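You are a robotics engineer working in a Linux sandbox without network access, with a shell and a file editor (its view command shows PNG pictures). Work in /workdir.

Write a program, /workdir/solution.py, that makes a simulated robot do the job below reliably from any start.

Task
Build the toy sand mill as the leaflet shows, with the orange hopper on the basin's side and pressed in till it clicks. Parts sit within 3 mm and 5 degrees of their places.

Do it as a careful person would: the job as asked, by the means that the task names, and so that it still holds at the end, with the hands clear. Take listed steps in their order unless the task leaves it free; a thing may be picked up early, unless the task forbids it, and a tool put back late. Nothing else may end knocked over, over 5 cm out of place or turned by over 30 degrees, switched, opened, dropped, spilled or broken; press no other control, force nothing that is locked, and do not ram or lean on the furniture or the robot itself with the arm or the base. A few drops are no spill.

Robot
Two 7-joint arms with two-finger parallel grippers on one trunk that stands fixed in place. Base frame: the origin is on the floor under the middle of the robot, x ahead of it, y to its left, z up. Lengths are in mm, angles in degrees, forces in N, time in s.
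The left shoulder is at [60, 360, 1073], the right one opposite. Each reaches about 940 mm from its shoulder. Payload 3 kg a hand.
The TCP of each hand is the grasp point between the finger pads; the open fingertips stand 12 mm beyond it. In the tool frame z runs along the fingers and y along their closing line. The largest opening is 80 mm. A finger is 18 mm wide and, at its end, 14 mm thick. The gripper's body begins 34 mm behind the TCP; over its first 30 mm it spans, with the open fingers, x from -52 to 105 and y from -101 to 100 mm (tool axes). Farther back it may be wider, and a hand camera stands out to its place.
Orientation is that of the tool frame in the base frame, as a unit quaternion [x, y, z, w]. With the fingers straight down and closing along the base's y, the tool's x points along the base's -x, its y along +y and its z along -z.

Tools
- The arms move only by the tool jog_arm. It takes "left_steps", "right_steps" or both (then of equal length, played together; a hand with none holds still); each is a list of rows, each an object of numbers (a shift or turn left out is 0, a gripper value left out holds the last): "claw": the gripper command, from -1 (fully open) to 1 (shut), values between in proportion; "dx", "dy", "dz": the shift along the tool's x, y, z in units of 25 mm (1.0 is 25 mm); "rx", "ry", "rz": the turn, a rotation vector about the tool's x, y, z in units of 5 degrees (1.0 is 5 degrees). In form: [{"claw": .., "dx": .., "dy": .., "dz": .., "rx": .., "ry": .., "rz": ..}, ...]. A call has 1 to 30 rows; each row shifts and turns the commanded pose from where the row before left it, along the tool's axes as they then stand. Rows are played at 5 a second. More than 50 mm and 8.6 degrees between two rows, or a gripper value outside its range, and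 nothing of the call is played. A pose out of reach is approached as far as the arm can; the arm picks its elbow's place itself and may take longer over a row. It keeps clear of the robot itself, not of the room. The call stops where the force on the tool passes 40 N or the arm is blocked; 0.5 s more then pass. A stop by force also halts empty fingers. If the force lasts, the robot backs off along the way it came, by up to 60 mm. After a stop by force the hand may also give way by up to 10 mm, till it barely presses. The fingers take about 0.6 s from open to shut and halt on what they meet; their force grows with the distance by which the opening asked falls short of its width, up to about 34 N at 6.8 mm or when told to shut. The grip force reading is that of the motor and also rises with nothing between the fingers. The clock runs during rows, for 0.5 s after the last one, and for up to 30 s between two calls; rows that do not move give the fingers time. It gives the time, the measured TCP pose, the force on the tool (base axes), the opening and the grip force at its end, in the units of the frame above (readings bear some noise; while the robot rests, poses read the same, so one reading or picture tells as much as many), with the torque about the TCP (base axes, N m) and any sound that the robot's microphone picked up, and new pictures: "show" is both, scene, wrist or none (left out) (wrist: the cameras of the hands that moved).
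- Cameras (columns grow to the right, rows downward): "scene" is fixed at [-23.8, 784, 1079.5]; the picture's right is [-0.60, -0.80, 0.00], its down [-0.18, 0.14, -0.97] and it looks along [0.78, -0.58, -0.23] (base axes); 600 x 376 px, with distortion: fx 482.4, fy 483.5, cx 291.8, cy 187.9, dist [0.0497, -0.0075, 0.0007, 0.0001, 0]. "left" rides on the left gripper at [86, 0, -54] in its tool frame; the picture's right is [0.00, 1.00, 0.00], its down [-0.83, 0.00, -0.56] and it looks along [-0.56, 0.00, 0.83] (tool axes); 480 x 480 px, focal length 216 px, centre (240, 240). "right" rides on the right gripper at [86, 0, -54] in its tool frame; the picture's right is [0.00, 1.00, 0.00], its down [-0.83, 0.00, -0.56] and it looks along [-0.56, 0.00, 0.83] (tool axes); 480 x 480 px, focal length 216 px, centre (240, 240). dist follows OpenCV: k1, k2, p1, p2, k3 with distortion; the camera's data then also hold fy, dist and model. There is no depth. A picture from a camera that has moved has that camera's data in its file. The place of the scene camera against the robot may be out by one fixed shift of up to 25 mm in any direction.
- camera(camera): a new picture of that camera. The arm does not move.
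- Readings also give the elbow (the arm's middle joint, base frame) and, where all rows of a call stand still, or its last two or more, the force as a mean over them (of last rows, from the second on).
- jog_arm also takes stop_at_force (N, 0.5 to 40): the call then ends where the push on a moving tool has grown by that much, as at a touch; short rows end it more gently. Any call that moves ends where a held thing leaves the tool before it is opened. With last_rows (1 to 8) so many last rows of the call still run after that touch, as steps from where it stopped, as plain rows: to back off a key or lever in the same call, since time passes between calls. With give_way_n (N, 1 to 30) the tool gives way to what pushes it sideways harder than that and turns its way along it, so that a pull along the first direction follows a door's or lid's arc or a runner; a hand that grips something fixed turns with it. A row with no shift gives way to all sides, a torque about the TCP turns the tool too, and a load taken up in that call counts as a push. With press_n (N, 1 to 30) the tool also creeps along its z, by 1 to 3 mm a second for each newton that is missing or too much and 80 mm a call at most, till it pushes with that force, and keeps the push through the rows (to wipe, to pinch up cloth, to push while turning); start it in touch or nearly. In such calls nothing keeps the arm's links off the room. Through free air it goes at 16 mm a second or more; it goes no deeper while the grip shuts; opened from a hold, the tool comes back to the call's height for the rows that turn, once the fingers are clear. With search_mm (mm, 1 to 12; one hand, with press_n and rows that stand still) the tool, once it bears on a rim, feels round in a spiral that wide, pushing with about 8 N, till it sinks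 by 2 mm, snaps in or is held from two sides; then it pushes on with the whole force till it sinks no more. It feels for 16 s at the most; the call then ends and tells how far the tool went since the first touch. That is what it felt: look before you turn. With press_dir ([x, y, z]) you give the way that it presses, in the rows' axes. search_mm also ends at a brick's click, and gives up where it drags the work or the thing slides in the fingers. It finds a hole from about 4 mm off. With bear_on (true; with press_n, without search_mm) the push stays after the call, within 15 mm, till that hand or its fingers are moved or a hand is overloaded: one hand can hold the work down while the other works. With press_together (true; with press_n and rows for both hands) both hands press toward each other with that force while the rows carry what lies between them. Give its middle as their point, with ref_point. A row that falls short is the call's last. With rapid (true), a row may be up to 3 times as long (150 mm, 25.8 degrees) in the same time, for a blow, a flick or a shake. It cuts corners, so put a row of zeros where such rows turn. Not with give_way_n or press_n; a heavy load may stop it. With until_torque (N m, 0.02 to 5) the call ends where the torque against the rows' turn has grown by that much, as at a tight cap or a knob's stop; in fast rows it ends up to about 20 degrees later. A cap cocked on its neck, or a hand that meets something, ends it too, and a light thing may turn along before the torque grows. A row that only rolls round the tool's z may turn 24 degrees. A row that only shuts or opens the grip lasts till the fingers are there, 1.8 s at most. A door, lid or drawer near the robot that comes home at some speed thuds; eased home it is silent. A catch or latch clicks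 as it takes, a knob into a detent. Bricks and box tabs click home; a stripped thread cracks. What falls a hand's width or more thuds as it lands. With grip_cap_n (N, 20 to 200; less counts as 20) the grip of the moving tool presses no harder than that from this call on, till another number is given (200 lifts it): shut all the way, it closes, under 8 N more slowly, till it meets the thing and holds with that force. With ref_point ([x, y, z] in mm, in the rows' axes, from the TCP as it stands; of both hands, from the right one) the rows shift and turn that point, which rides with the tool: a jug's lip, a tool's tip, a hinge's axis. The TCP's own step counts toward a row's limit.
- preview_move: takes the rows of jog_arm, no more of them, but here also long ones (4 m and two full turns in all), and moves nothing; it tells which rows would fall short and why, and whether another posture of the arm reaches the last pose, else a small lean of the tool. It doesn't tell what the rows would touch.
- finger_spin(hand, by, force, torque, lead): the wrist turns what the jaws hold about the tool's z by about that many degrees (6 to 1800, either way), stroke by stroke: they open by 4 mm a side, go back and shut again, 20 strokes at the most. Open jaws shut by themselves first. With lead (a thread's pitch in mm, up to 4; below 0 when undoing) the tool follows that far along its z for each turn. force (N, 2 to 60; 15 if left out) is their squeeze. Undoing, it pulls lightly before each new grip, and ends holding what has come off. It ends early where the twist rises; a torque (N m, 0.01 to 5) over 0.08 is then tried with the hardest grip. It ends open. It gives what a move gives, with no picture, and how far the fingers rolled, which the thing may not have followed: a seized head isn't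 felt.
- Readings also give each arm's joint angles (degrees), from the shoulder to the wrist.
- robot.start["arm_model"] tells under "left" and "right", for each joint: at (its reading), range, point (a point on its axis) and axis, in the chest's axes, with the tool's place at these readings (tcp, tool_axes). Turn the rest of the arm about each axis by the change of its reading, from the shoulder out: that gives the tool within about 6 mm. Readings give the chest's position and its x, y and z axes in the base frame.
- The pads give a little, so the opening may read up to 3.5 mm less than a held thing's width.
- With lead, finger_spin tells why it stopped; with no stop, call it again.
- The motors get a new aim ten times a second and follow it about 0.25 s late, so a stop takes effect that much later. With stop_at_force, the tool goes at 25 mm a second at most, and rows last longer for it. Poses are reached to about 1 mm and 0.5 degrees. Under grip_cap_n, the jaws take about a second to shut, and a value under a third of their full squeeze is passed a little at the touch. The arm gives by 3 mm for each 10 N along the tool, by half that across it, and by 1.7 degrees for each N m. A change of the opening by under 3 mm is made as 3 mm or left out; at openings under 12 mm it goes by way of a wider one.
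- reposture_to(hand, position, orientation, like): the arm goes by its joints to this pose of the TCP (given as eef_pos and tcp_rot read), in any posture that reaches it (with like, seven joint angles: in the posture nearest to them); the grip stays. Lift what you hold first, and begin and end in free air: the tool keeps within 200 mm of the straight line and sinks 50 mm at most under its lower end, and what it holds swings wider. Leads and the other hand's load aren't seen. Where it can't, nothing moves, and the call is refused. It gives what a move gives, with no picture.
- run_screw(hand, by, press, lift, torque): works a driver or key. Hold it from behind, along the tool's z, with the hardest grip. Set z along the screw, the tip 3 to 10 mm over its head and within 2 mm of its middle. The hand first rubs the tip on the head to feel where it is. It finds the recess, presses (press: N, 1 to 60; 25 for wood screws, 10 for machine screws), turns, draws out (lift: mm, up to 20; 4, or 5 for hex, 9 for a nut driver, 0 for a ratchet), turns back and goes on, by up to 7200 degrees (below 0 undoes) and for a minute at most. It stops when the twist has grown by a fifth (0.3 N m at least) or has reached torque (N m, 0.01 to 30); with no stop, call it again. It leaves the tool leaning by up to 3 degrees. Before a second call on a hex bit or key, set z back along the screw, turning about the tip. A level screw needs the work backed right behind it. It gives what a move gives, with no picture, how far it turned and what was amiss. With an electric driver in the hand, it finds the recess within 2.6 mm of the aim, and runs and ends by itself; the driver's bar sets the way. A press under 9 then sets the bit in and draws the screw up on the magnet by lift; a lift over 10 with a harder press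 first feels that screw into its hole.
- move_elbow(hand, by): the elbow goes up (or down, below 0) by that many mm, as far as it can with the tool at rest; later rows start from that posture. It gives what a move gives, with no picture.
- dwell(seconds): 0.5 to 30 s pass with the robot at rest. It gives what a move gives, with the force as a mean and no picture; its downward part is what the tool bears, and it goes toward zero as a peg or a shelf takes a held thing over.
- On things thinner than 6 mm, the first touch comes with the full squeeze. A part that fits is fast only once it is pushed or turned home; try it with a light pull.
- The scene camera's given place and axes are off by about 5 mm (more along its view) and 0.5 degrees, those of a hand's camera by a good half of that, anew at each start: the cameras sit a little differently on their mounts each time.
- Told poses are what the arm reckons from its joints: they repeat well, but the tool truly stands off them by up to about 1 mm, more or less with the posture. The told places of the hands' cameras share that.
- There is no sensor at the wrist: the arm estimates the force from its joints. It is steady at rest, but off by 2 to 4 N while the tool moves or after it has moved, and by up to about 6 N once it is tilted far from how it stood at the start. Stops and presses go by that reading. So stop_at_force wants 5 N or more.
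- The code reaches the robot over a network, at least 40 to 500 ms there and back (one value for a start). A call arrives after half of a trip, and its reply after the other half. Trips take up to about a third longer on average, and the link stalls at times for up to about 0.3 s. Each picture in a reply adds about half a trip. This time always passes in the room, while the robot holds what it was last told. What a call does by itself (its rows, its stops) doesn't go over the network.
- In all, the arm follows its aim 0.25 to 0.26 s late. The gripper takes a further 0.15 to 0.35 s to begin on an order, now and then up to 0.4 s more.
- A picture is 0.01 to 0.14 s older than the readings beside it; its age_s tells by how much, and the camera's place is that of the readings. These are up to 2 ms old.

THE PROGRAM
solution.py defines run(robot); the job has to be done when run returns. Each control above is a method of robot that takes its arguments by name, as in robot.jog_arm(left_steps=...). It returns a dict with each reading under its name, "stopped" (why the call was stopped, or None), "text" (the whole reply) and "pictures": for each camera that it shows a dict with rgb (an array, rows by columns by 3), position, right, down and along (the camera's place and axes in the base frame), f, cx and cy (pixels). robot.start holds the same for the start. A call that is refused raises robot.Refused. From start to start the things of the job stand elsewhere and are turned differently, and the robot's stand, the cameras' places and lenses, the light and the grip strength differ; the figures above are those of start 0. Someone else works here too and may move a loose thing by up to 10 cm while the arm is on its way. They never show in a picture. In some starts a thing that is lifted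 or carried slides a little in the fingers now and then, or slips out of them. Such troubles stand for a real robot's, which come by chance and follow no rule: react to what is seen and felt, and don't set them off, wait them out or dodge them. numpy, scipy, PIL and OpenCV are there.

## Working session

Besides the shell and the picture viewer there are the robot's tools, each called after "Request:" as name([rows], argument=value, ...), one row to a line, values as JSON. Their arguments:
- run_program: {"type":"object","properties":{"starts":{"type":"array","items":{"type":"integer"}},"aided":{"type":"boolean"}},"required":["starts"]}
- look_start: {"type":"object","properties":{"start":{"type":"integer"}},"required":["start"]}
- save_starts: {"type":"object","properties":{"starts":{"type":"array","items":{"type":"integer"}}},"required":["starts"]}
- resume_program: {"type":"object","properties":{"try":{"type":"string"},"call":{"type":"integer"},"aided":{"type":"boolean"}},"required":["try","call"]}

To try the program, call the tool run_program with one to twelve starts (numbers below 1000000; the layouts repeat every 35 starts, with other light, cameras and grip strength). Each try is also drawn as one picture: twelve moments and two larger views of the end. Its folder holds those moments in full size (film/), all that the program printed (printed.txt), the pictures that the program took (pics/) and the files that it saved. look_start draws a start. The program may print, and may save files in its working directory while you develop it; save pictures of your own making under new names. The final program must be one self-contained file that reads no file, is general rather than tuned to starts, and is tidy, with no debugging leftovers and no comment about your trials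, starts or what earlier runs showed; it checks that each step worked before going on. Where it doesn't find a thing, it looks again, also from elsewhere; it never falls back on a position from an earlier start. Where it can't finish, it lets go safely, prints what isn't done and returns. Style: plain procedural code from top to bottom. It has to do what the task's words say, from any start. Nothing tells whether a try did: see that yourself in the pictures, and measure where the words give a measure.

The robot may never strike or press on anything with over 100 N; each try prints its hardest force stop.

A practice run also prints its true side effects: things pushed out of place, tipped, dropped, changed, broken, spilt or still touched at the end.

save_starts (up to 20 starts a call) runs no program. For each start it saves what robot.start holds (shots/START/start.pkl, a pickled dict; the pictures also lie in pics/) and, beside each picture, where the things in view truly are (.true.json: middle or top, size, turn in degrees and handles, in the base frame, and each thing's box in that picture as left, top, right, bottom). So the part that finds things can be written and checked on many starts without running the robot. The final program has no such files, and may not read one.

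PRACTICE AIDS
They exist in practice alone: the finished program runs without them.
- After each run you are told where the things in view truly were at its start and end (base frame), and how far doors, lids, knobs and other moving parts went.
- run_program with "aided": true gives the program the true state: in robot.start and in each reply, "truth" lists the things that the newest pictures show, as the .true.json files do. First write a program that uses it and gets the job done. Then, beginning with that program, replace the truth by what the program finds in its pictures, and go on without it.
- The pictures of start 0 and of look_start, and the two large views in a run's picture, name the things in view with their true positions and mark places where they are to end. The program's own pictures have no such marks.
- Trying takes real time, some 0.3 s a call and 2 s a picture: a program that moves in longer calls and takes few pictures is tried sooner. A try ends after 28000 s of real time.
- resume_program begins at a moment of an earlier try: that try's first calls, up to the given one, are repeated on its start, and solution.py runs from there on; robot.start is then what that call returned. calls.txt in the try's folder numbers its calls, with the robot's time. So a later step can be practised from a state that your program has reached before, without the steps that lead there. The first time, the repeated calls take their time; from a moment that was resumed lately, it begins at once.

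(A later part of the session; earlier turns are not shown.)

View /workdir/pics/scene0.png

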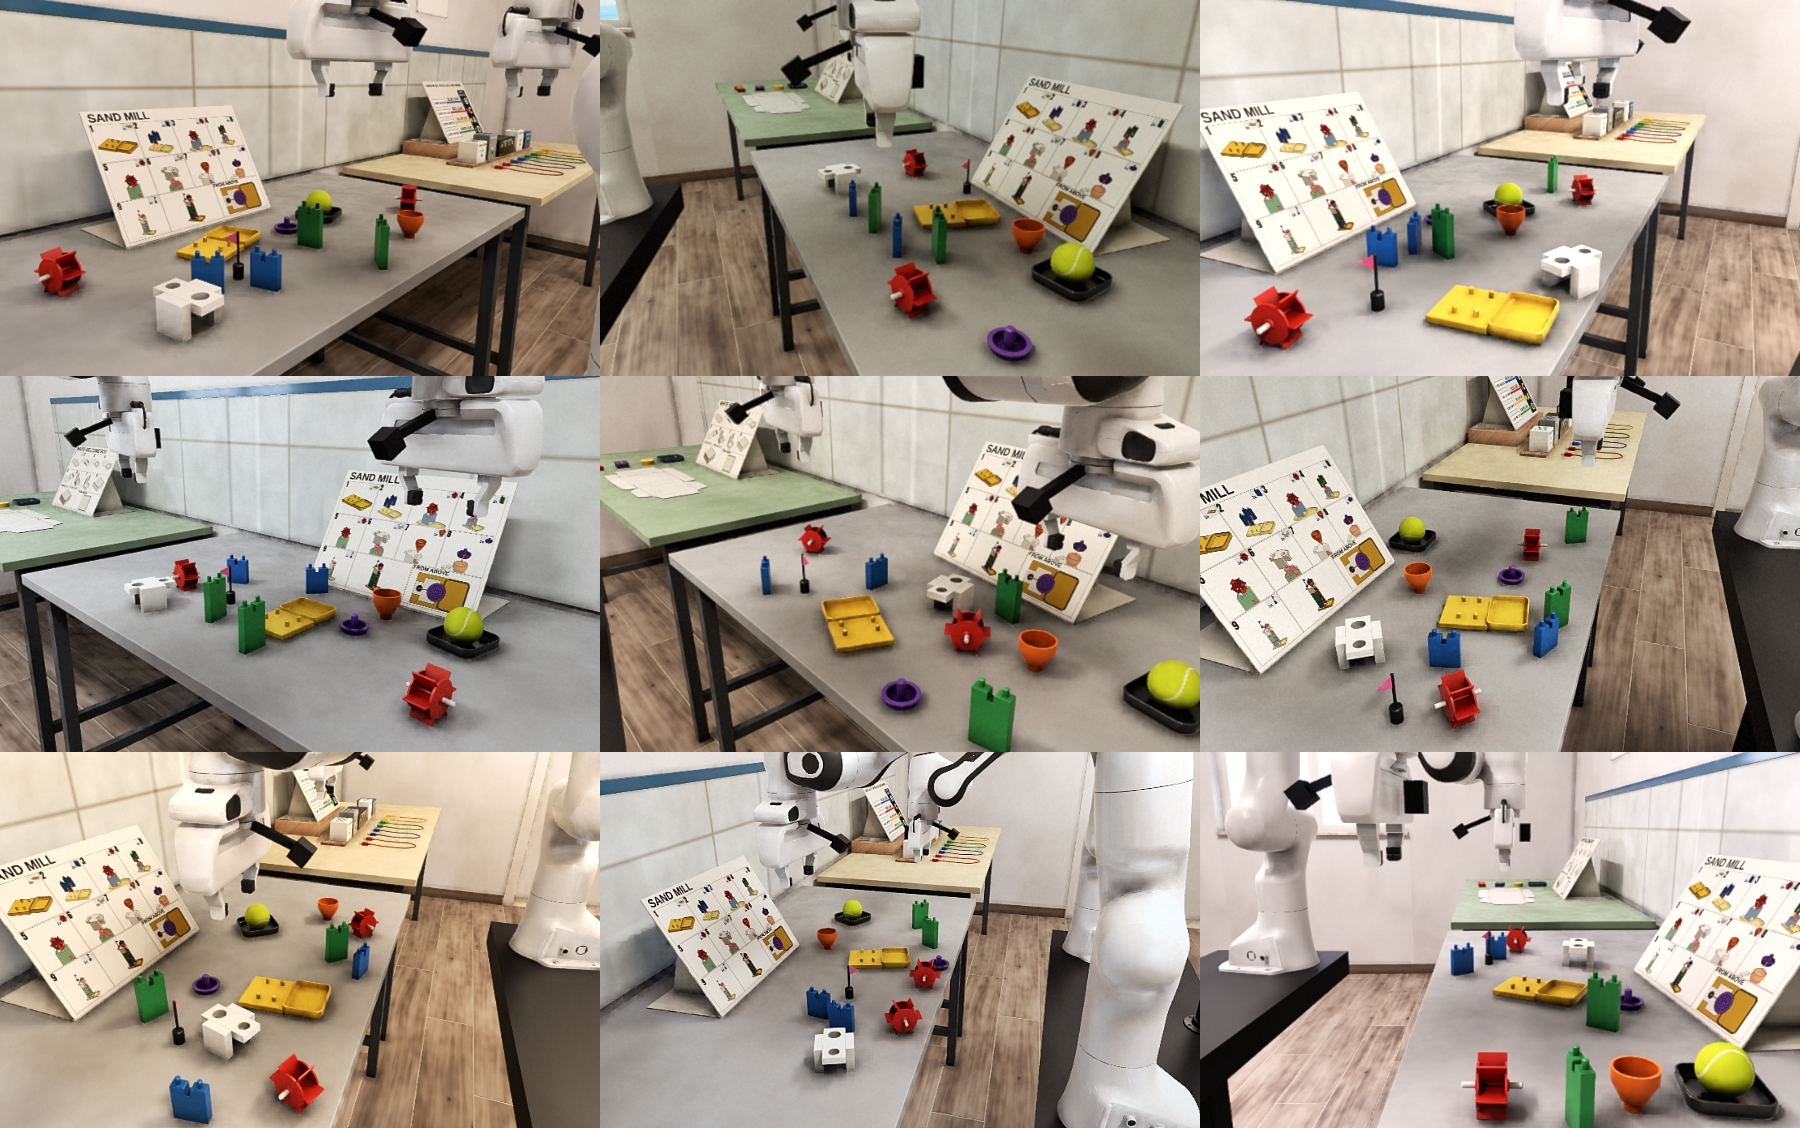

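```bash
cd /workdir; grep -B14 leaflet summ.txt; python3 - <<'E'
import re,numpy as np
import collections
D=collections.defaultdict(list)
for l in open('summ.txt'):
    if l.startswith('---'): continue
    n=l.split('[')[0].strip(); c=eval('['+l.split('[')[1].split(']')[0]+']')
    D[n].append(c)
for n,v in D.items():
    v=np.array(v); 
    dl=np.hypot(v[:,0]-60,v[:,1]-360); dr=np.hypot(v[:,0]-60,v[:,1]+360)
    print(n,v.min(0),v.max(0),'near reach',np.minimum(dl,dr).min().round(),np.minimum(dl,dr).max().round(), 'far',np.maximum(dl,dr).max().round())
E
grep -- --- summ.txt
```

```text
--- 7 [653.0, 247.7, 1074.3] [563.7, -361.4, 986.4] [ 196.7 1099.1 1323.3]
    yellow mill base [613.0, -103.0, 750.0] [167.0, 100.0, 25.0] -160.0 0 [738.0, 763.0] 
    blue side frame [573.0, 250.0, 773.0] [52.0, 16.0, 71.0] 3.0 0 [738.0, 809.0] 
    blue side frame [645.0, 211.0, 773.0] [52.0, 16.0, 71.0] 175.0 0 [738.0, 809.0] 
    red paddle wheel [449.0, 208.0, 771.0] [76.0, 72.0, 67.0] 29.0 0 [738.0, 805.0] 
    green side frame [506.0, -251.0, 785.0] [52.0, 16.0, 95.0] 148.0 0 [738.0, 833.0] 
    green side frame [572.0, -390.0, 785.0] [52.0, 16.0, 95.0] 46.0 0 [738.0, 833.0] 
    red paddle wheel [456.0, -1.0, 771.0] [76.0, 72.0, 67.0] -169.0 0 [738.0, 805.0] 
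    white bridge [538.0, 365.0, 764.0] [98.0, 74.0, 52.0] -67.0 0 [738.0, 790.0] 
    purple strainer [447.0, -118.0, 755.0] [58.0, 58.0, 34.0] 172.0 0 [738.0, 772.0] 
    pink flag [605.0, 110.0, 781.0] [36.0, 20.0, 86.0] -161.0 0 [738.0, 824.0] 
    orange hopper [788.0, -143.0, 765.0] [58.0, 58.0, 54.0] -121.0 0 [738.0, 792.0] 
    tennis ball [808.0, -387.0, 775.0] [66.0, 66.0, 66.0] 65.0 0 [742.0, 808.0] 
    black trinket dish [808.0, -387.0, 748.0] [100.0, 100.0, 20.0] -115.0 0 [738.0, 758.0] 
    sand mill leaflet [957.0, 85.0, 870.0] [420.0, 193.0, 265.0] -86.0 0 [738.0, 1003.0] 
--
--- 25 [642.2, 249.5, 1012.7] [534.4, -301.2, 987.9] [ 271.4  908.4 1093.2]
    yellow mill base [721.0, 71.0, 751.0] [167.0, 100.0, 25.0] -76.0 0 [738.0, 763.0] 
    blue side frame [600.0, 231.0, 774.0] [52.0, 16.0, 71.0] -160.0 0 [738.0, 809.0] 
    blue side frame [746.0, 373.0, 774.0] [52.0, 16.0, 71.0] -22.0 0 [738.0, 809.0] 
    red paddle wheel [785.0, 462.0, 772.0] [76.0, 72.0, 67.0] 7.0 0 [738.0, 806.0] 
    green side frame [801.0, -339.0, 786.0] [52.0, 16.0, 95.0] 78.0 0 [738.0, 833.0] 
    green side frame [654.0, -225.0, 786.0] [52.0, 16.0, 95.0] 116.0 0 [738.0, 833.0] 
    red paddle wheel [547.0, -310.0, 772.0] [76.0, 72.0, 67.0] -58.0 0 [738.0, 806.0] 
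    white bridge [836.0, 239.0, 764.0] [98.0, 74.0, 52.0] 47.0 0 [738.0, 790.0] 
    purple strainer [674.0, -79.0, 755.0] [58.0, 58.0, 34.0] 137.0 0 [738.0, 772.0] 
    pink flag [872.0, 345.0, 781.0] [36.0, 20.0, 86.0] -58.0 0 [738.0, 824.0] 
    orange hopper [854.0, -11.0, 765.0] [58.0, 58.0, 54.0] -171.0 0 [738.0, 792.0] 
    tennis ball [805.0, -177.0, 775.0] [66.0, 66.0, 66.0] 48.0 0 [742.0, 808.0] 
    black trinket dish [805.0, -177.0, 748.0] [100.0, 100.0, 20.0] -132.0 0 [738.0, 758.0] 
    sand mill leaflet [1017.0, 81.0, 871.0] [420.0, 193.0, 265.0] -94.0 0 [738.0, 1004.0] 
yellow mill base [ 501. -295.  743.] [808. 454. 762.] near reach 451.0 756.0 far 1018.0
blue side frame [ 429. -117.  766.] [943. 598. 785.] near reach 401.0 891.0 far 1117.0
red paddle wheel [ 421. -446.  764.] [849. 676. 783.] near reach 364.0 854.0 far 1229.0
green side frame [ 460. -432.  778.] [862. 344. 797.] near reach 459.0 829.0 far 1019.0
white bridge [471. -57. 756.] [847. 575. 776.] near reach 416.0 834.0 far 1154.0
purple strainer [ 447. -397.  747.] [855. 228. 767.] near reach 451.0 823.0 far 1008.0
pink flag [425.  42. 773.] [873. 581. 793.] near reach 392.0 844.0 far 1177.0
orange hopper [ 448. -382.  757.] [878. 322. 777.] near reach 389.0 885.0 far 1050.0
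tennis ball [ 714. -455.  767.] [904.  72. 786.] near reach 654.0 883.0 far 1087.0
black trinket dish [ 714. -455.  740.] [904.  72. 759.] near reach 654.0 883.0 far 1087.0
sand mill leaflet [957.  81. 870.] [1017.   85.  871.] near reach 938.0 997.0 far 1054.0
--- 0 [464.2, 309.4, 1074.3] [407.2, -51.1, 1069.5] [ -23.8  784.  1079.5]
--- 1 [587.8, 266.4, 1067.2] [575.2, -164.5, 1030.2] [ 506.8 -718.  1153.5]
--- 2 [384.2, 442.2, 1065.4] [649.0, -42.1, 1049.2] [  90.1  935.  1104. ]
--- 3 [453.8, 350.6, 1039.8] [655.4, -217.3, 1047.7] [ 200.1 -603.2 1123.1]
--- 4 [507.9, 270.2, 1044.2] [648.6, -262.0, 1000.6] [ 195.  -590.7 1185.2]
--- 5 [456.2, 235.6, 1081.5] [511.4, -147.6, 1055.2] [ 378.5  945.2 1256. ]
--- 6 [583.2, 228.3, 1034.7] [602.3, -350.3, 1083.9] [ 349.4  747.  1244.2]
--- 7 [653.0, 247.7, 1074.3] [563.7, -361.4, 986.4] [ 196.7 1099.1 1323.3]
--- 8 [600.6, 240.0, 999.0] [470.4, -222.9, 1045.9] [ 629.8 -806.  1065.4]
--- 9 [556.6, 173.5, 1056.0] [646.5, -223.9, 1018.4] [ 186.7  932.1 1045.9]
--- 10 [561.8, 127.8, 1028.0] [512.0, -316.4, 1006.7] [ 198.2 1068.5 1406.5]
--- 11 [478.2, 246.4, 1036.4] [558.8, -114.6, 973.4] [ 126.4  921.4 1187.7]
--- 12 [476.9, 240.9, 1004.6] [592.7, -256.0, 1043.9] [ 204.1  891.  1221.3]
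--- 13 [492.2, 299.1, 1000.2] [548.7, -180.0, 1042.1] [ 602.5 -858.8 1046.8]
--- 14 [535.6, 252.5, 1016.3] [627.9, -234.5, 1077.4] [ 252.4 -937.6 1432.3]
--- 15 [639.3, 123.5, 1057.5] [537.4, -403.2, 1083.9] [ 408.  -805.7 1191.3]
--- 16 [492.9, 150.3, 985.6] [511.7, -193.1, 1010.0] [ 481.5 -744.2 1128.2]
--- 17 [540.8, 51.1, 980.9] [471.5, -323.5, 1010.1] [ 365.6  770.  1117.3]
--- 18 [581.6, 322.4, 978.1] [498.3, -252.4, 1004.2] [ 468.9  948.5 1168.5]
--- 19 [596.0, 156.4, 1061.0] [464.0, -274.3, 1056.4] [ 450.   869.6 1234.6]
--- 20 [411.6, 589.2, 1055.5] [509.5, -314.3, 1042.4] [  35.5 -648.7 1051.8]
--- 21 [420.6, 575.9, 1064.0] [430.2, -315.1, 988.9] [ 394.6  985.4 1213.1]
--- 22 [587.2, 216.5, 1019.1] [650.1, -195.7, 980.8] [  24.6  791.  1291.4]
--- 23 [383.2, 342.9, 1035.5] [511.0, -68.6, 1012.8] [ 389.3 -588.  1092. ]
--- 24 [622.7, 243.8, 978.9] [573.8, -208.0, 1027.0] [ 242.6  762.8 1271. ]
--- 25 [642.2, 249.5, 1012.7] [534.4, -301.2, 987.9] [ 271.4  908.4 1093.2]
--- 26 [546.8, 154.2, 1036.2] [557.9, -302.6, 1030.6] [ 255.8  739.8 1245.6]
--- 27 [652.9, 100.8, 1093.9] [427.4, -302.4, 1041.1] [ 450.9 -804.8 1218.1]
--- 28 [628.9, 240.8, 1012.7] [558.2, -278.6, 1009.4] [ 273.5 -851.3 1188.4]
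--- 29 [457.4, 401.8, 994.4] [479.8, -72.2, 997.5] [ -18.2  771.5 1068.3]
--- 30 [429.4, 315.9, 1072.5] [405.9, -57.3, 1081.6] [   7.1 1199.  1239.6]
--- 31 [520.0, 364.2, 971.8] [653.5, -229.0, 1048.0] [ 267.7 -689.5 1097. ]
--- 32 [546.4, 90.7, 972.5] [502.2, -257.2, 1070.2] [ 382.4  918.2 1099. ]
--- 33 [524.7, 219.9, 999.0] [500.8, -243.6, 1006.8] [ 571.   846.  1257.9]
--- 34 [515.9, 143.8, 986.2] [607.6, -336.0, 1005.5] [ 142.4 -785.2 1086. ]
--- 35 [481.7, 361.6, 1075.4] [531.4, -147.1, 1039.5] [ 135.   867.1 1189.6]
--- 36 [558.2, 241.8, 1058.4] [609.5, -215.6, 1040.1] [ 488.5 -734.8 1061. ]
--- 37 [357.2, 375.6, 1035.9] [615.7, 30.2, 990.2] [   7.6  824.7 1204.2]
```

Request:
look_start(start=4)

```text
time_s: 0.0
left_eef_pos: [507.9, 270.2, 1044.2]
left_tcp_rot: [0.0, 1.0, 0.0, 0.0]
left_ft_force: [0.0, 0.0, 0.0]
left_torque: [0.0, 0.0, 0.0]
left_width: 80.0
left_finger_force: 0.0
left_joint angles: [6.0, -13.8, 5.1, 138.1, 1.5, 55.7, 10.2]
left_elbow: [63.9, 352.2, 1398.9]
right_eef_pos: [648.6, -262.0, 1000.6]
right_tcp_rot: [0.0, 1.0, 0.0, 0.0]
right_ft_force: [0.0, 0.0, 0.0]
right_torque: [0.0, 0.0, 0.0]
right_width: 80.0
right_finger_force: 0.1
right_joint angles: [4.8, 12.4, 4.9, 113.2, -1.3, 54.4, 10.3]
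right_elbow: [207.0, -341.1, 1364.2]
chest position: [0.1, 0.0, 1073.0]
chest axes: [[1.0, -0.0003, 0.0], [0.0003, 1.0, 0.0], [0.0, 0.0, 1.0]]
pictures: runs/003_start4/pics/000_scene.png, runs/003_start4/pics/000_right.png, runs/003_start4/pics/000_left.png
```

View /workdir/runs/003_start4/pics/000_scene.png

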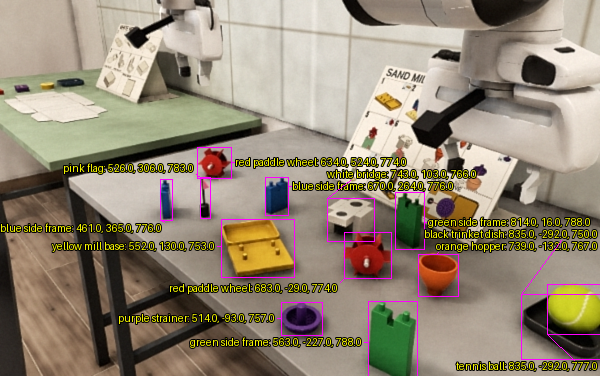

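View /workdir/pics/scene1.png

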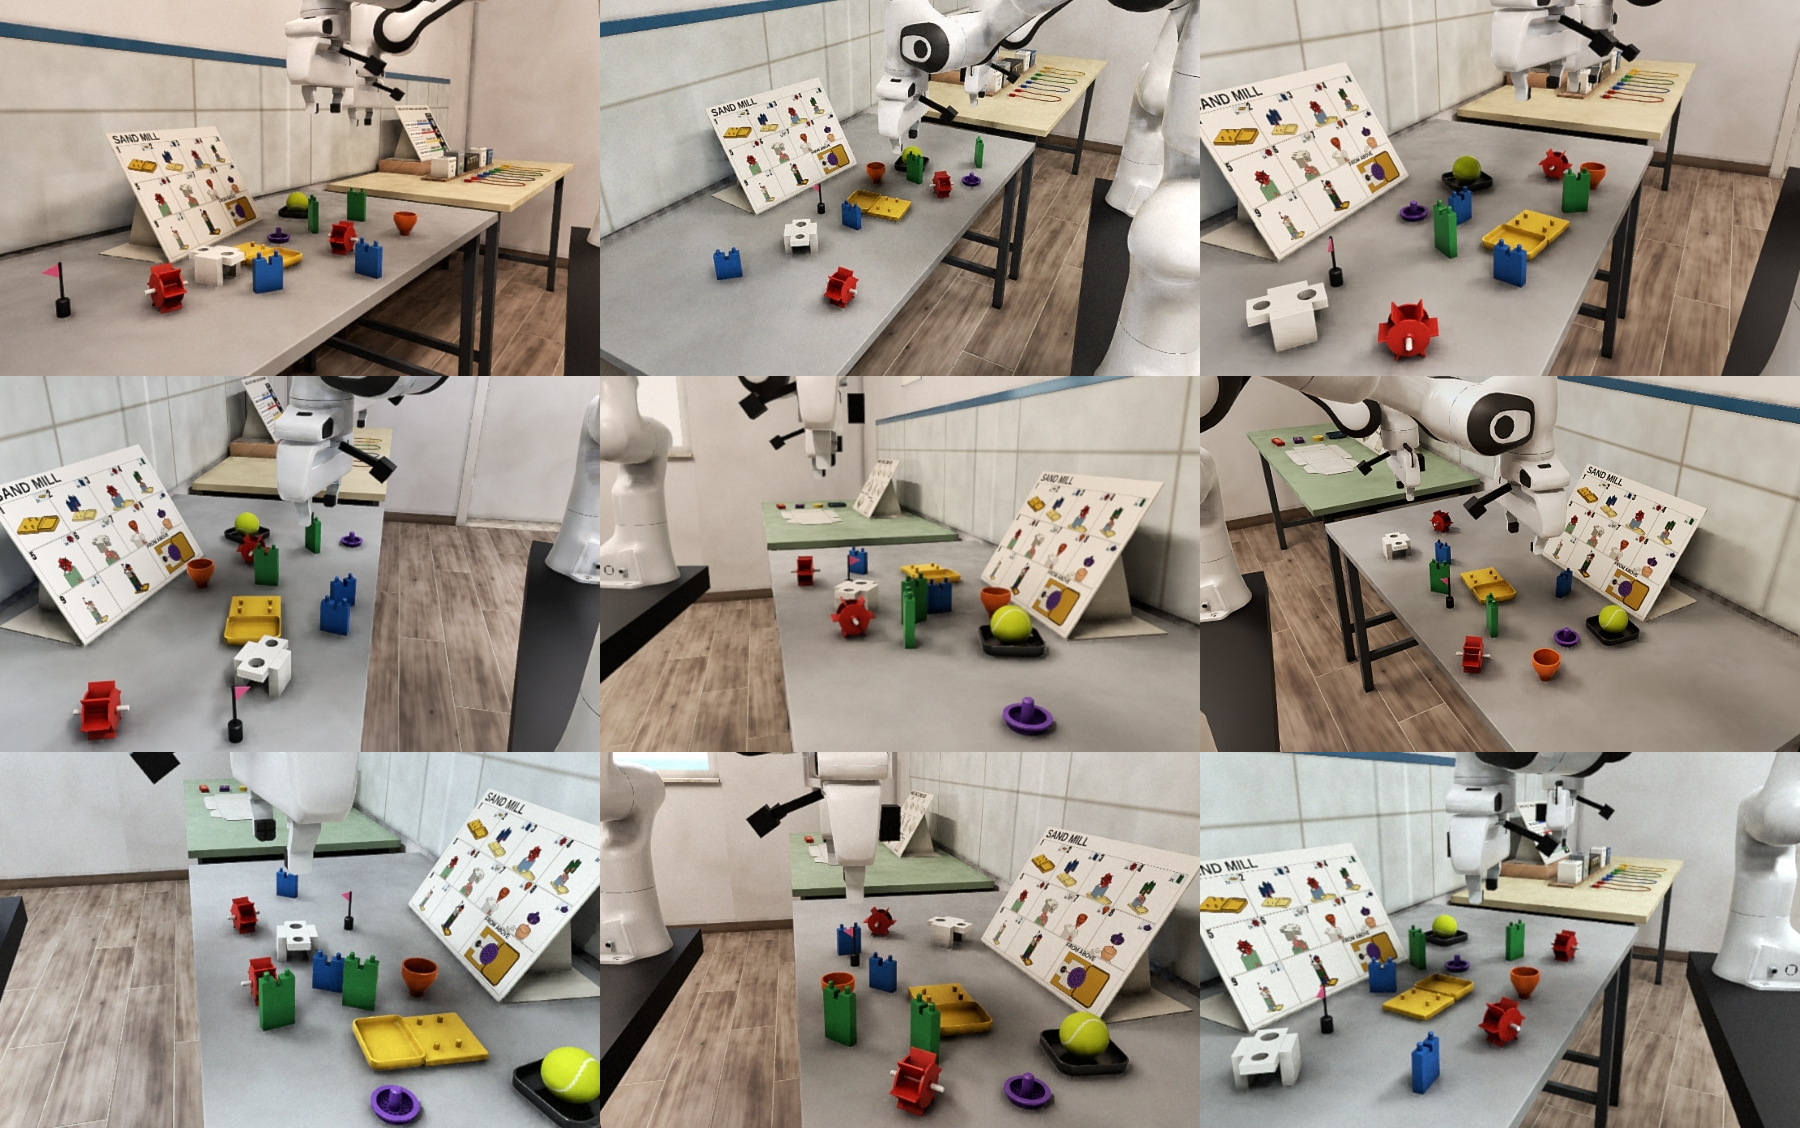

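```bash
cd /workdir; mkdir -p dev; cat > dev/basic.py <<'E'
import numpy as np, pickle, time
from scipy.spatial.transform import Rotation as Rot
DOWN=np.diag([-1.,1,-1])
CAM=np.array([86.,0,-54])
def Rz(a): return Rot.from_euler('z',a,degrees=True).as_matrix()
def Ry(a): return Rot.from_euler('y',a,degrees=True).as_matrix()
def Rx(a): return Rot.from_euler('x',a,degrees=True).as_matrix()
S={}
def pose(h):
    r=S['r']; return np.array(r[h+'_eef_pos'],float),Rot.from_quat(r[h+'_tcp_rot']).as_matrix()
def rows(p,R,p1,R1,step=45,turn=8,claw=None):
    rv=Rot.from_matrix(R.T@R1).as_rotvec(degrees=True)
    n=int(max(1,np.ceil(np.linalg.norm(p1-p)/step),np.ceil(np.linalg.norm(rv)/turn)))
    out=[];d=(p1-p)/n;dR=Rot.from_rotvec(rv/n,degrees=True).as_matrix()
    for i in range(n):
        v=R.T@d/25; w=rv/n/5
        out.append(dict(dx=v[0],dy=v[1],dz=v[2],rx=w[0],ry=w[1],rz=w[2]))
        if claw is not None: out[-1]['claw']=claw
        R=R@dR
    return out
def move(h,p1,R1=None,step=45,turn=8,claw=None,**kw):
    p,R=pose(h); p1=np.array(p1,float)
    if R1 is None: R1=R
    rs=rows(p,R,p1,R1,step,turn,claw)
    for i in range(0,len(rs),30):
        S['r']=S['robot'].jog_arm(**{h+'_steps':rs[i:i+30]},**kw)
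        if S['r']['stopped']: break
    p,R=pose(h)
    print(h,'t',S['r']['time_s'],'to',p1.round(1),'err',(p-p1).round(1),Rot.from_matrix(R@R1.T).as_rotvec(degrees=True).round(2),'F',S['r'][h+'_ft_force'],'w',S['r'][h+'_width'],S['r'][h+'_joint angles'],S['r']['stopped'])
    return S['r']
PICS=[]
def snap(h,tag):
    r=S['robot'].camera(camera=h)
    d=dict(r['pictures'][h]); d['tag']=tag; d['truth']=r.get('truth'); d['hand']=h
    if h!='scene': d['tcp']=pose(h); d['width']=S['r'][h+'_width']
    PICS.append(d); print('pic',len(PICS)-1,tag)
    return r
def save():
    pickle.dump(PICS,open('pics.pkl','wb'))
E
cat dev/basic.py > solution.py; cat >> solution.py <<'E'
def run(robot):
    S['robot']=robot; S['r']=robot.start
    T=robot.start['truth']
    print(T)
    move('right',[450,-420,1100],DOWN)
    h='left'
    c=np.array([926,83,870.]); n=Rz(4)@np.array([-0.89,0,0.45]); up=Rz(4)@np.array([0.45,0,0.89]); side=Rz(4)@np.array([0,1.,0])
    R=Rz(4)@Ry(-40)@DOWN
    r=move(h,c+n*260+up*60-R@CAM,R); r=snap(h,'leaf'); print(r['text']); print(r.keys())
    for v in (100,20,-20):
        for u in (140,45,-45,-140):
            if v==-20: R=Rz(4)@Ry(-25)@DOWN
            r=move(h,c+n*135+up*v+side*u-R@CAM,R); snap(h,'leaf')
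    print(r['text'])
    move(h,[650,200,1100],DOWN)
    save()
E
```

```text
(no output)
```

Request:
run_program(starts=[7], aided=true)

```text
start 7: the program ran to its end; ended at 28 s after 28 calls; force stops 0; side effects: none; picture: runs/004_start7/film.png
truly, at the start (base frame, mm): yellow mill base middle [613.0, -103.0, 750.0], turned -160.0 degrees; blue side frame middle [573.0, 250.0, 773.0], turned 3.0 degrees; blue side frame middle [645.0, 211.0, 773.0], turned 175.0 degrees; red paddle wheel middle [449.0, 208.0, 771.0], turned 29.0 degrees; green side frame middle [506.0, -251.0, 785.0], turned 148.0 degrees; green side frame middle [572.0, -390.0, 785.0], turned 46.0 degrees; red paddle wheel middle [456.0, -1.0, 771.0], turned -169.0 degrees; white bridge middle [538.0, 365.0, 764.0], turned -67.0 degrees; purple strainer middle [447.0, -118.0, 755.0], turned 172.0 degrees; pink flag middle [605.0, 110.0, 781.0], turned -161.0 degrees; orange hopper middle [788.0, -143.0, 765.0], turned -121.0 degrees; tennis ball middle [808.0, -387.0, 775.0], turned 65.0 degrees; black trinket dish middle [808.0, -387.0, 748.0], turned -115.0 degrees; sand mill leaflet middle [957.0, 85.0, 870.0], turned -86.0 degrees
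truly, at the end (base frame, mm): yellow mill base middle [613.0, -103.0, 750.0], turned -160.0 degrees; blue side frame middle [573.0, 250.0, 773.0], turned 3.0 degrees; blue side frame middle [645.0, 211.0, 773.0], turned 175.0 degrees; red paddle wheel middle [449.0, 208.0, 771.0], turned 29.0 degrees; green side frame middle [506.0, -251.0, 785.0], turned 148.0 degrees; green side frame middle [572.0, -390.0, 785.0], turned 46.0 degrees; red paddle wheel middle [456.0, -1.0, 771.0], turned -169.0 degrees; white bridge middle [538.0, 365.0, 764.0], turned -67.0 degrees; purple strainer middle [447.0, -118.0, 755.0], turned 172.0 degrees; pink flag middle [605.0, 110.0, 781.0], turned -161.0 degrees; orange hopper middle [788.0, -143.0, 765.0], turned -121.0 degrees; sand mill leaflet middle [957.0, 85.0, 870.0], turned -86.0 degrees
leaf
left t 10.5 to [ 961.1  -54.9 1033.7] err [-16.9 193.    0.7] [-0.   -0.03  0.02] F [1.2, 1.0, -1.5] w 80.0 [17.8, 70.1, -7.2, 26.4, -9.5, 46.3, 25.9] None
pic 4 leaf
left t 12.5 to [905.7 221.9 962.5] err [ 0.7  0.1 -0.8] [-0.11 -0.03 -0.01] F [0.7, 1.2, -0.7] w 80.0 [15.0, 50.2, -8.1, 73.6, -12.7, 18.1, 26.7] None
pic 5 leaf
left t 13.9 to [912.3 127.2 962.5] err [-0.1  0.3  0.3] [0.06 0.09 0.17] F [1.2, 0.9, -1.6] w 80.0 [22.6, 57.4, -11.0, 60.2, -13.1, 26.5, 33.7] None
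pic 6 leaf
left t 15.6 to [918.6  37.4 962.5] err [-2.6  9.8 -0.1] [-0.   -0.03  0.02] F [-0.4, 0.6, -0.7] w 80.0 [25.3, 75.4, -11.6, 26.9, -11.0, 43.0, 35.7] None
pic 7 leaf
left t 16.7 to [925.2 -57.4 962.5] err [ -9.9 103.4   0.3] [-0.07 -0.03 -0.12] F [0.3, 0.7, -0.6] w 80.0 [25.5, 75.4, -11.7, 26.9, -11.0, 43.0, 35.8] None
pic 8 leaf
left t 18.8 to [887.9 220.7 900.4] err [-0.3 -1.5  0.2] [-0.29 -0.08 -0.54] F [1.5, 0.6, -1.1] w 80.0 [15.0, 54.9, -7.2, 67.7, -0.7, 33.3, 16.2] None
pic 9 leaf
left t 21.0 to [894.5 125.9 900.4] err [ 2.1  2.2 -0.6] [0.33 0.17 0.3 ] F [-0.4, 0.5, -0.9] w 80.0 [21.2, 65.2, -9.1, 48.6, -2.3, 43.5, 24.5] None
pic 10 leaf
left t 23.4 to [900.8  36.1 900.4] err [-3.3 52.6 -0.9] [0.25 0.05 0.16] F [1.4, 0.4, -2.2] w 80.0 [22.1, 77.2, -9.2, 26.6, -2.4, 53.9, 27.0] None
pic 11 leaf
left t 24.5 to [907.4 -58.6 900.4] err [-11.2 144.9  -0.6] [-0.11 -0.1   0.2 ] F [0.8, -0.1, -2.2] w 80.0 [21.7, 80.2, -8.7, 20.9, -2.4, 56.2, 27.1] None
pic 12 leaf
time_s: 24.5
left_eef_pos: [896.2, 86.3, 899.8]
left_tcp_rot: [-0.036, 0.975, 0.007, 0.217]
left_ft_force: [0.8, -0.1, -2.2]
left_torque: [-0.03, 0.11, 0.09]
left_width: 80.0
left_finger_force: 0.1
left_joint angles: [21.7, 80.2, -8.7, 20.9, -2.4, 56.2, 27.1]
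left_elbow: [367.0, 251.9, 1046.0]
left hand out of reach, approached as far as the arm can: row 1 (row 1: the arm is stretched; short by 34.0 mm and 0.0 degrees)
right_eef_pos: [450.1, -420.5, 1100.4]
right_tcp_rot: [0.0, 1.0, 0.0, 0.001]
right_ft_force: [1.4, -0.7, 0.9]
right_torque: [0.19, 0.11, -0.17]
right_width: 80.0
right_finger_force: 0.0
right_joint angles: [-3.8, -28.5, -4.5, 142.7, -2.4, 65.7, -6.7]
right_elbow: [-19.1, -360.9, 1389.9]
left joints allow a turn about the tool's z of: [240.0, -90.0]
chest position: [0.0, -0.1, 1072.8]
chest axes: [[1.0, 0.0, 0.0], [0.0, 1.0, 0.0001], [0.0, -0.0001, 1.0]]
left t 28.3 to [ 650.  200. 1100.] err [ 0.7 -1.1 -0.7] [0.11 0.   0.23] F [-1.2, -0.2, -0.5] w 80.0 [22.5, 10.2, -7.8, 101.3, 1.4, 68.6, 14.6] None
```

```bash
cd /workdir; ls runs/004_start7 runs/004_start7/pics; head -c 6000 runs/004_start7/printed.txt | tail -c 3500; cat runs/004_start7/calls.txt | cut -c1-200 | head; cat > dev/mont.py <<'E'
import sys,pickle,cv2,numpy as np
run=sys.argv[1]; idx=eval(sys.argv[2]); cols=int(sys.argv[3]); sc=float(sys.argv[4]) if len(sys.argv)>4 else 1
crop=eval(sys.argv[5]) if len(sys.argv)>5 else None
P=pickle.load(open(run+'/pics.pkl','rb'))
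ims=[]
for i in idx:
    im=P[i]['rgb'][:,:,::-1]
    if crop: im=im[crop[1]:crop[3],crop[0]:crop[2]]
    if P[i]['hand']!='scene': im=im[::-1,::-1]
    im=cv2.resize(np.ascontiguousarray(im),None,fx=sc,fy=sc,interpolation=cv2.INTER_CUBIC if sc>=1 else cv2.INTER_AREA)
    cv2.putText(im,f"{i} {P[i]['tag']}",(5,20),0,0.6,(255,0,255),2); ims.append(im)
H=max(i.shape[0] for i in ims);W=max(i.shape[1] for i in ims)
ims=[np.pad(i,((0,H-i.shape[0]),(0,W-i.shape[1]),(0,0))) for i in ims]
while len(ims)%cols: ims.append(ims[0]*0)
cv2.imwrite('/workdir/pics/m.png',np.vstack([np.hstack(ims[i:i+cols]) for i in range(0,len(ims),cols)]))
E
python3 dev/mont.py runs/004_start7 "[0,5,6,10]" 2 2 "(0,0,480,410)"
```

```text
runs/004_start7:
calls.txt
film
film.png
pics
pics.pkl
printed.txt
solution.py

runs/004_start7/pics:
000_left.json
000_left.png
000_right.json
000_right.png
000_scene.json
000_scene.png
003_left.json
003_left.png
006_left.json
006_left.png
008_left.json
008_left.png
010_left.json
010_left.png
012_left.json
012_left.png
015_left.json
015_left.png
017_left.json
017_left.png
019_left.json
019_left.png
021_left.json
021_left.png
024_left.json
024_left.png
026_left.json
026_left.png
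028_left.json
028_left.png
031_left.json
031_left.png
 leaflet', 'centre': [957.0, 85.0, 870.0], 'size': [420.0, 193.0, 265.0], 'yaw': -86.0, 'tilt': 0, 'foot_top_z': [738.0, 1003.0]}]
right t 1.4 to [ 450. -420. 1100.] err [ 0.2 -0.1  0.1] [ 0.11 -0.23  0.  ] F [2.8, 0.0, -0.1] w 80.0 [-3.7, -28.6, -4.5, 142.9, -2.3, 65.4, -6.7] None
left t 4.0 to [ 822.4   75.8 1054.3] err [-0.   1.3  0.8] [ 0.11 -0.13  0.06] F [0.9, 0.9, -0.9] w 80.0 [25.4, 34.6, -5.1, 83.9, -30.1, 28.0, 48.7] None
pic 0 leaf
taken
dict_keys(['stopped', 'text', 'taken', 'truth', 'pictures'])
left t 6.1 to [ 941.6  224.4 1033.7] err [-0.5  0.5 -1.6] [-0.    0.08  0.03] F [0.7, 1.0, -1.6] w 80.0 [8.0, 54.3, 2.4, 55.2, -18.9, 32.6, 25.2] None
pic 1 leaf
left t 8.4 to [ 948.2  129.7 1033.7] err [-2.  16.1  1.4] [-0.11 -0.03 -0.01] F [0.6, 1.4, 0.2] w 80.0 [17.0, 68.4, -5.8, 29.4, -10.9, 44.9, 25.8] None
pic 2 leaf
left t 9.5 to [ 954.5   39.9 1033.7] err [ -9.3 102.    0.7] [-0.11 -0.03 -0.01] F [0.4, 0.7, -0.8] w 80.0 [17.4, 70.3, -7.0, 26.2, -9.5, 46.4, 25.5] None
pic 3 leaf
left t 10.5 to [ 961.1  -54.9 1033.7] err [-16.9 193.    0.7] [-0.   -0.03  0.02] F [1.2, 1.0, -1.5] w 80.0 [17.8, 70.1, -7.2, 26.4, -9.5, 46.3, 25.9] None
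pic 4 leaf
left t 12.5 to [905.7 221.9 962.5] err [ 0.7  0.1 -0.8] [-0.11 -0.03 -0.01] F [0.7, 1.2, -0.7] w 80.0 [15.0, 50.2, -8.1, 73.6, -12.7, 18.1, 26.7] None
pic 5 leaf
left t 13.9 to [912.3 127.2 962.5] err [-0.1  0.3  0.3] [0.06 0.09 0.17] F [1.2, 0.9, -1.6] w 80.0 [22.6, 57.4, -11.0, 60.2, -13.1, 26.5, 33.7] None
pic 6 leaf
left t 15.6 to [918.6  37.4 962.5] err [-2.6  9.8 -0.1] [-0.   -0.03  0.02] F [-0.4, 0.6, -0.7] w 80.0 [25.3, 75.4, -11.6, 26.9, -11.0, 43.0, 35.7] None
pic 7 leaf
left t 16.7 to [925.2 -57.4 962.5] err [ -9.9 103.4   0.3] [-0.07 -0.03 -0.12] F [0.3, 0.7, -0.6] w 80.0 [25.5, 75.4, -11.7, 26.9, -11.0, 43.0, 35.8] None
pic 8 leaf
left t 18.8 to [887.9 220.7 900.4] err [-0.3 -1.5  0.2] [-0.29 -0.08 -0.54] F [1.5, 0.6, -1.1] w 80.0 [15.0, 54.9, -7.2, 67.7, -0.7, 33.3, 16.2] None
pic 9 leaf
left t 21.0 to [894.5 125.9 900.4] err [ 2.1  2.2 -0.6] [0.33 0.17 0.3 ] F [-0.4, 0.5, -0.9] w 80.0 [21.2, 65.2, -9.1, 48.6, -2.3, 43.5, 24.5] None
pic 10 leaf
left t 23.4 to [900.8  36.1 900.4] err [-3.3 52.6 -0.9] [0.25 0.05 0.16] F [1.4, 0.4, -2.2] w 80.0 [22.1, 77.2, -9.2, 26.6, -2.4, 53.9, 27.0] None
pic 11 leaf
left t 24.5 to [907.4 -58.6 900.4] err [-11.2 144.9  -0.6] [-0.11 -0.1   0.2 ] F [0.8, -0.1, -2.2] w 80.0 [21.7, 80.2, -8.7, 20.9, -2.4, 56.2, 27.1] None
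pic 12 leaf
time_s: 24.5
left_eef_pos: [896.2, 86.3, 899.8]
left_tcp_rot: [-0.036, 0.975, 0.007, 0.217]
left_ft_force: [0.8, -0.1, -2.2]
left_torque: [-0.03, 0.11, 0.09]
left_width: 80.0
left_finger_force: 0.1
left_joint angles: [21.7, 80.2, -8.7, 20.9, -2.4, 56.2, 27.1]
left_elbow: [367.0, 251.9, 1046.0]
left hand out of reach, approached as far as the arm can: row 1 (row 1: the arm is stretched; short by 34.0 mm and 0.0 degrees)
right_eef_pos: [450.1, -420.5, 1100.4]
right_tcp_rot: [0.0, 1.0, 0.0, 0.001]
right_ft_force: [1.4, -0.7, 0.9]
right_torque: [0.19, 0.11, -0.17]
right_width: 80.0
right_finger_force: 0.0
right_joint angles: [-3.8, -28.5, -4.5, 142.7, -2.4, 65.7, -6.7]
right_elbow: [-19.1, -360.9, 1389.9]
left joints allow a turn about the tool's z of: [240.0, -90.0]
chest position: [0.0, -0.1, 1072.8]
chest axes: [[1.0, 0.0, 0.0], [0.0, 1.0, 0.0001], [0.0, -0.0001, 1.0]]
left t 28.3 to [ 650.  200. 1100.] err [ 0.7 -1.1 -0.7] [0.11 0.   0.23] F [-1.2, -0.2, -0.5] w 80.0 [22.5, 10.2, -7.8, 101.3, 1.4, 68.6, 14.6] None
1 1.4 s jog_arm
2 4.0 s jog_arm
3 4.2 s camera
4 6.1 s jog_arm
5 6.3 s camera
6 8.4 s jog_arm
7 8.5 s camera
8 9.5 s jog_arm
9 9.6 s camera
10 10.5 s jog_arm
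```

View /workdir/pics/m.png

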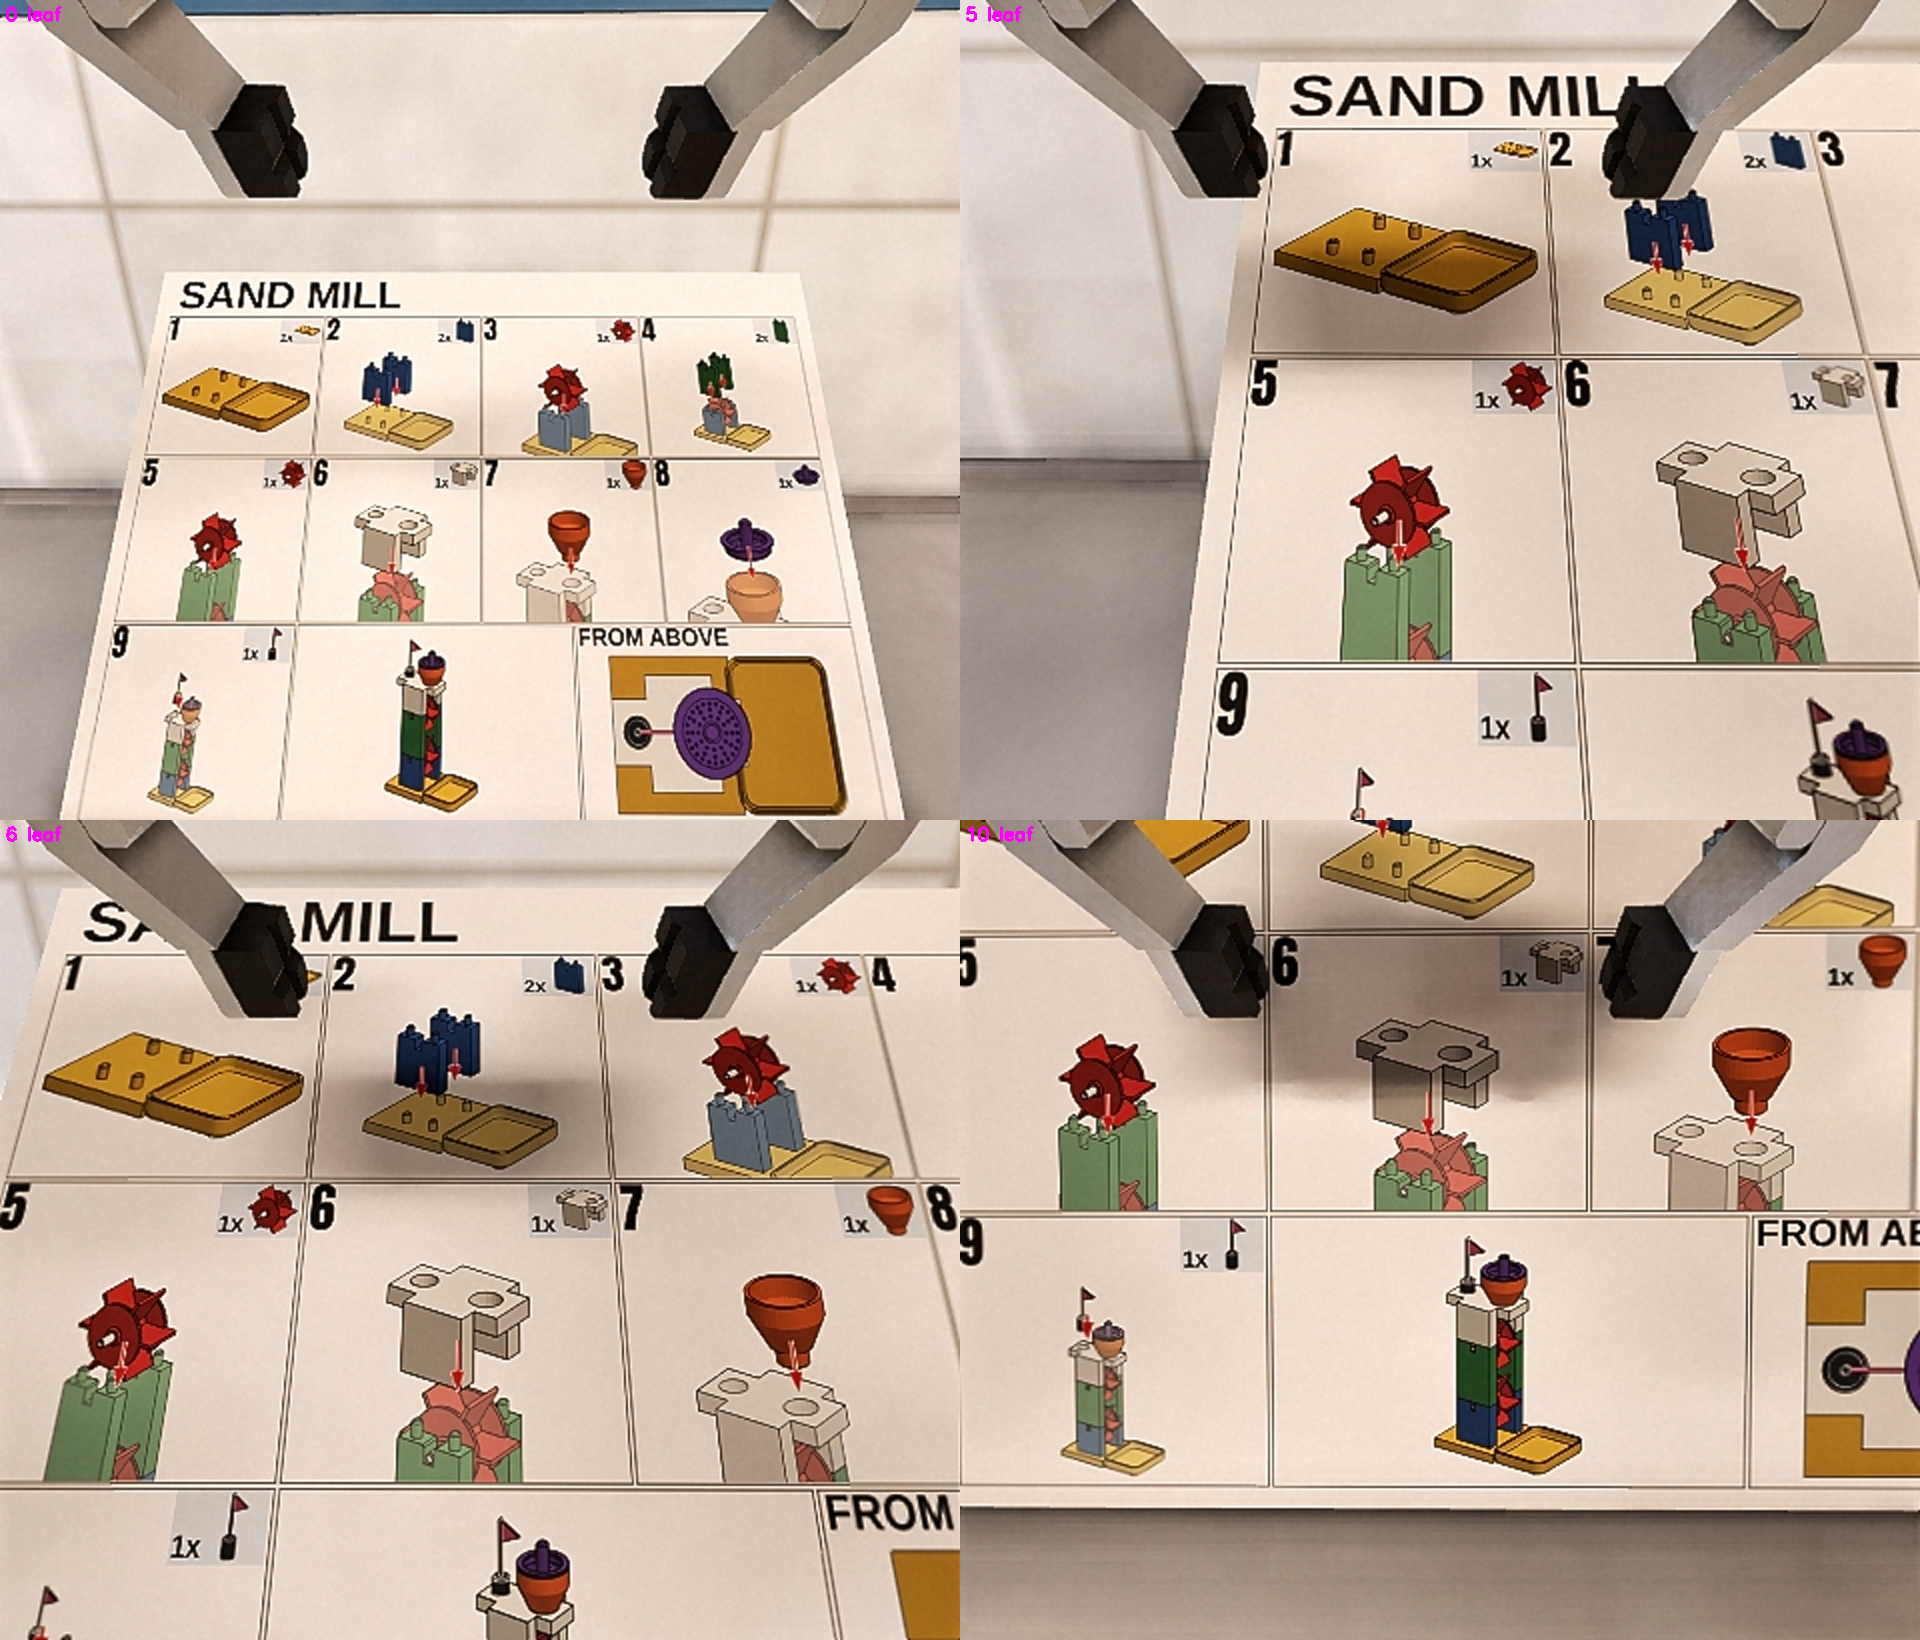

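```bash
cd /workdir; cat dev/basic.py > solution.py; cat >> solution.py <<'E'
def run(robot):
    S['robot']=robot; S['r']=robot.start
    T=robot.start['truth']; z0=738
    def views(h,t,yaws,hz,back):
        c=np.array(t['centre']); 
        for yaw in yaws:
            R=Rz(yaw)@DOWN
            p=np.array([c[0],c[1],z0+hz])-R@np.array([back,0,0])
            q,_=pose(h)
            if np.linalg.norm(q[:2]-c[:2])>70:
                move(h,[q[0],q[1],z0+170]); move(h,[p[0],p[1],z0+170],R)
            move(h,p,R); robot.dwell(seconds=0.5); snap(h,t['name'].split()[0]+' %d'%yaw)
    move('left',[450,420,1100],DOWN)
    h='right'
    Y=[-70,-20,20,65,110,160,200]
    views(h,T[0],Y,80,20)
    views(h,T[10],[200,110,20,-70],85,30)
    views(h,T[8],[-70,20,110,200],65,30)
    views(h,T[6],[191,146,101,56,11,-34],90,25)
    views(h,T[5],[-44,1,46,91,136,181],115,10)
    move(h,[450,-420,1100],DOWN)
    h='left'
    views(h,T[7],[113,68,23,-22,-67,-112,-157],80,20)
    views(h,T[1],[-177,-132,-87,-42,3,48,93],95,10)
    views(h,T[9],[64,19,-26,-71,-116,-161],110,10)
    move(h,[450,420,1100],DOWN)
    save()
E
```

```text
(no output)
```

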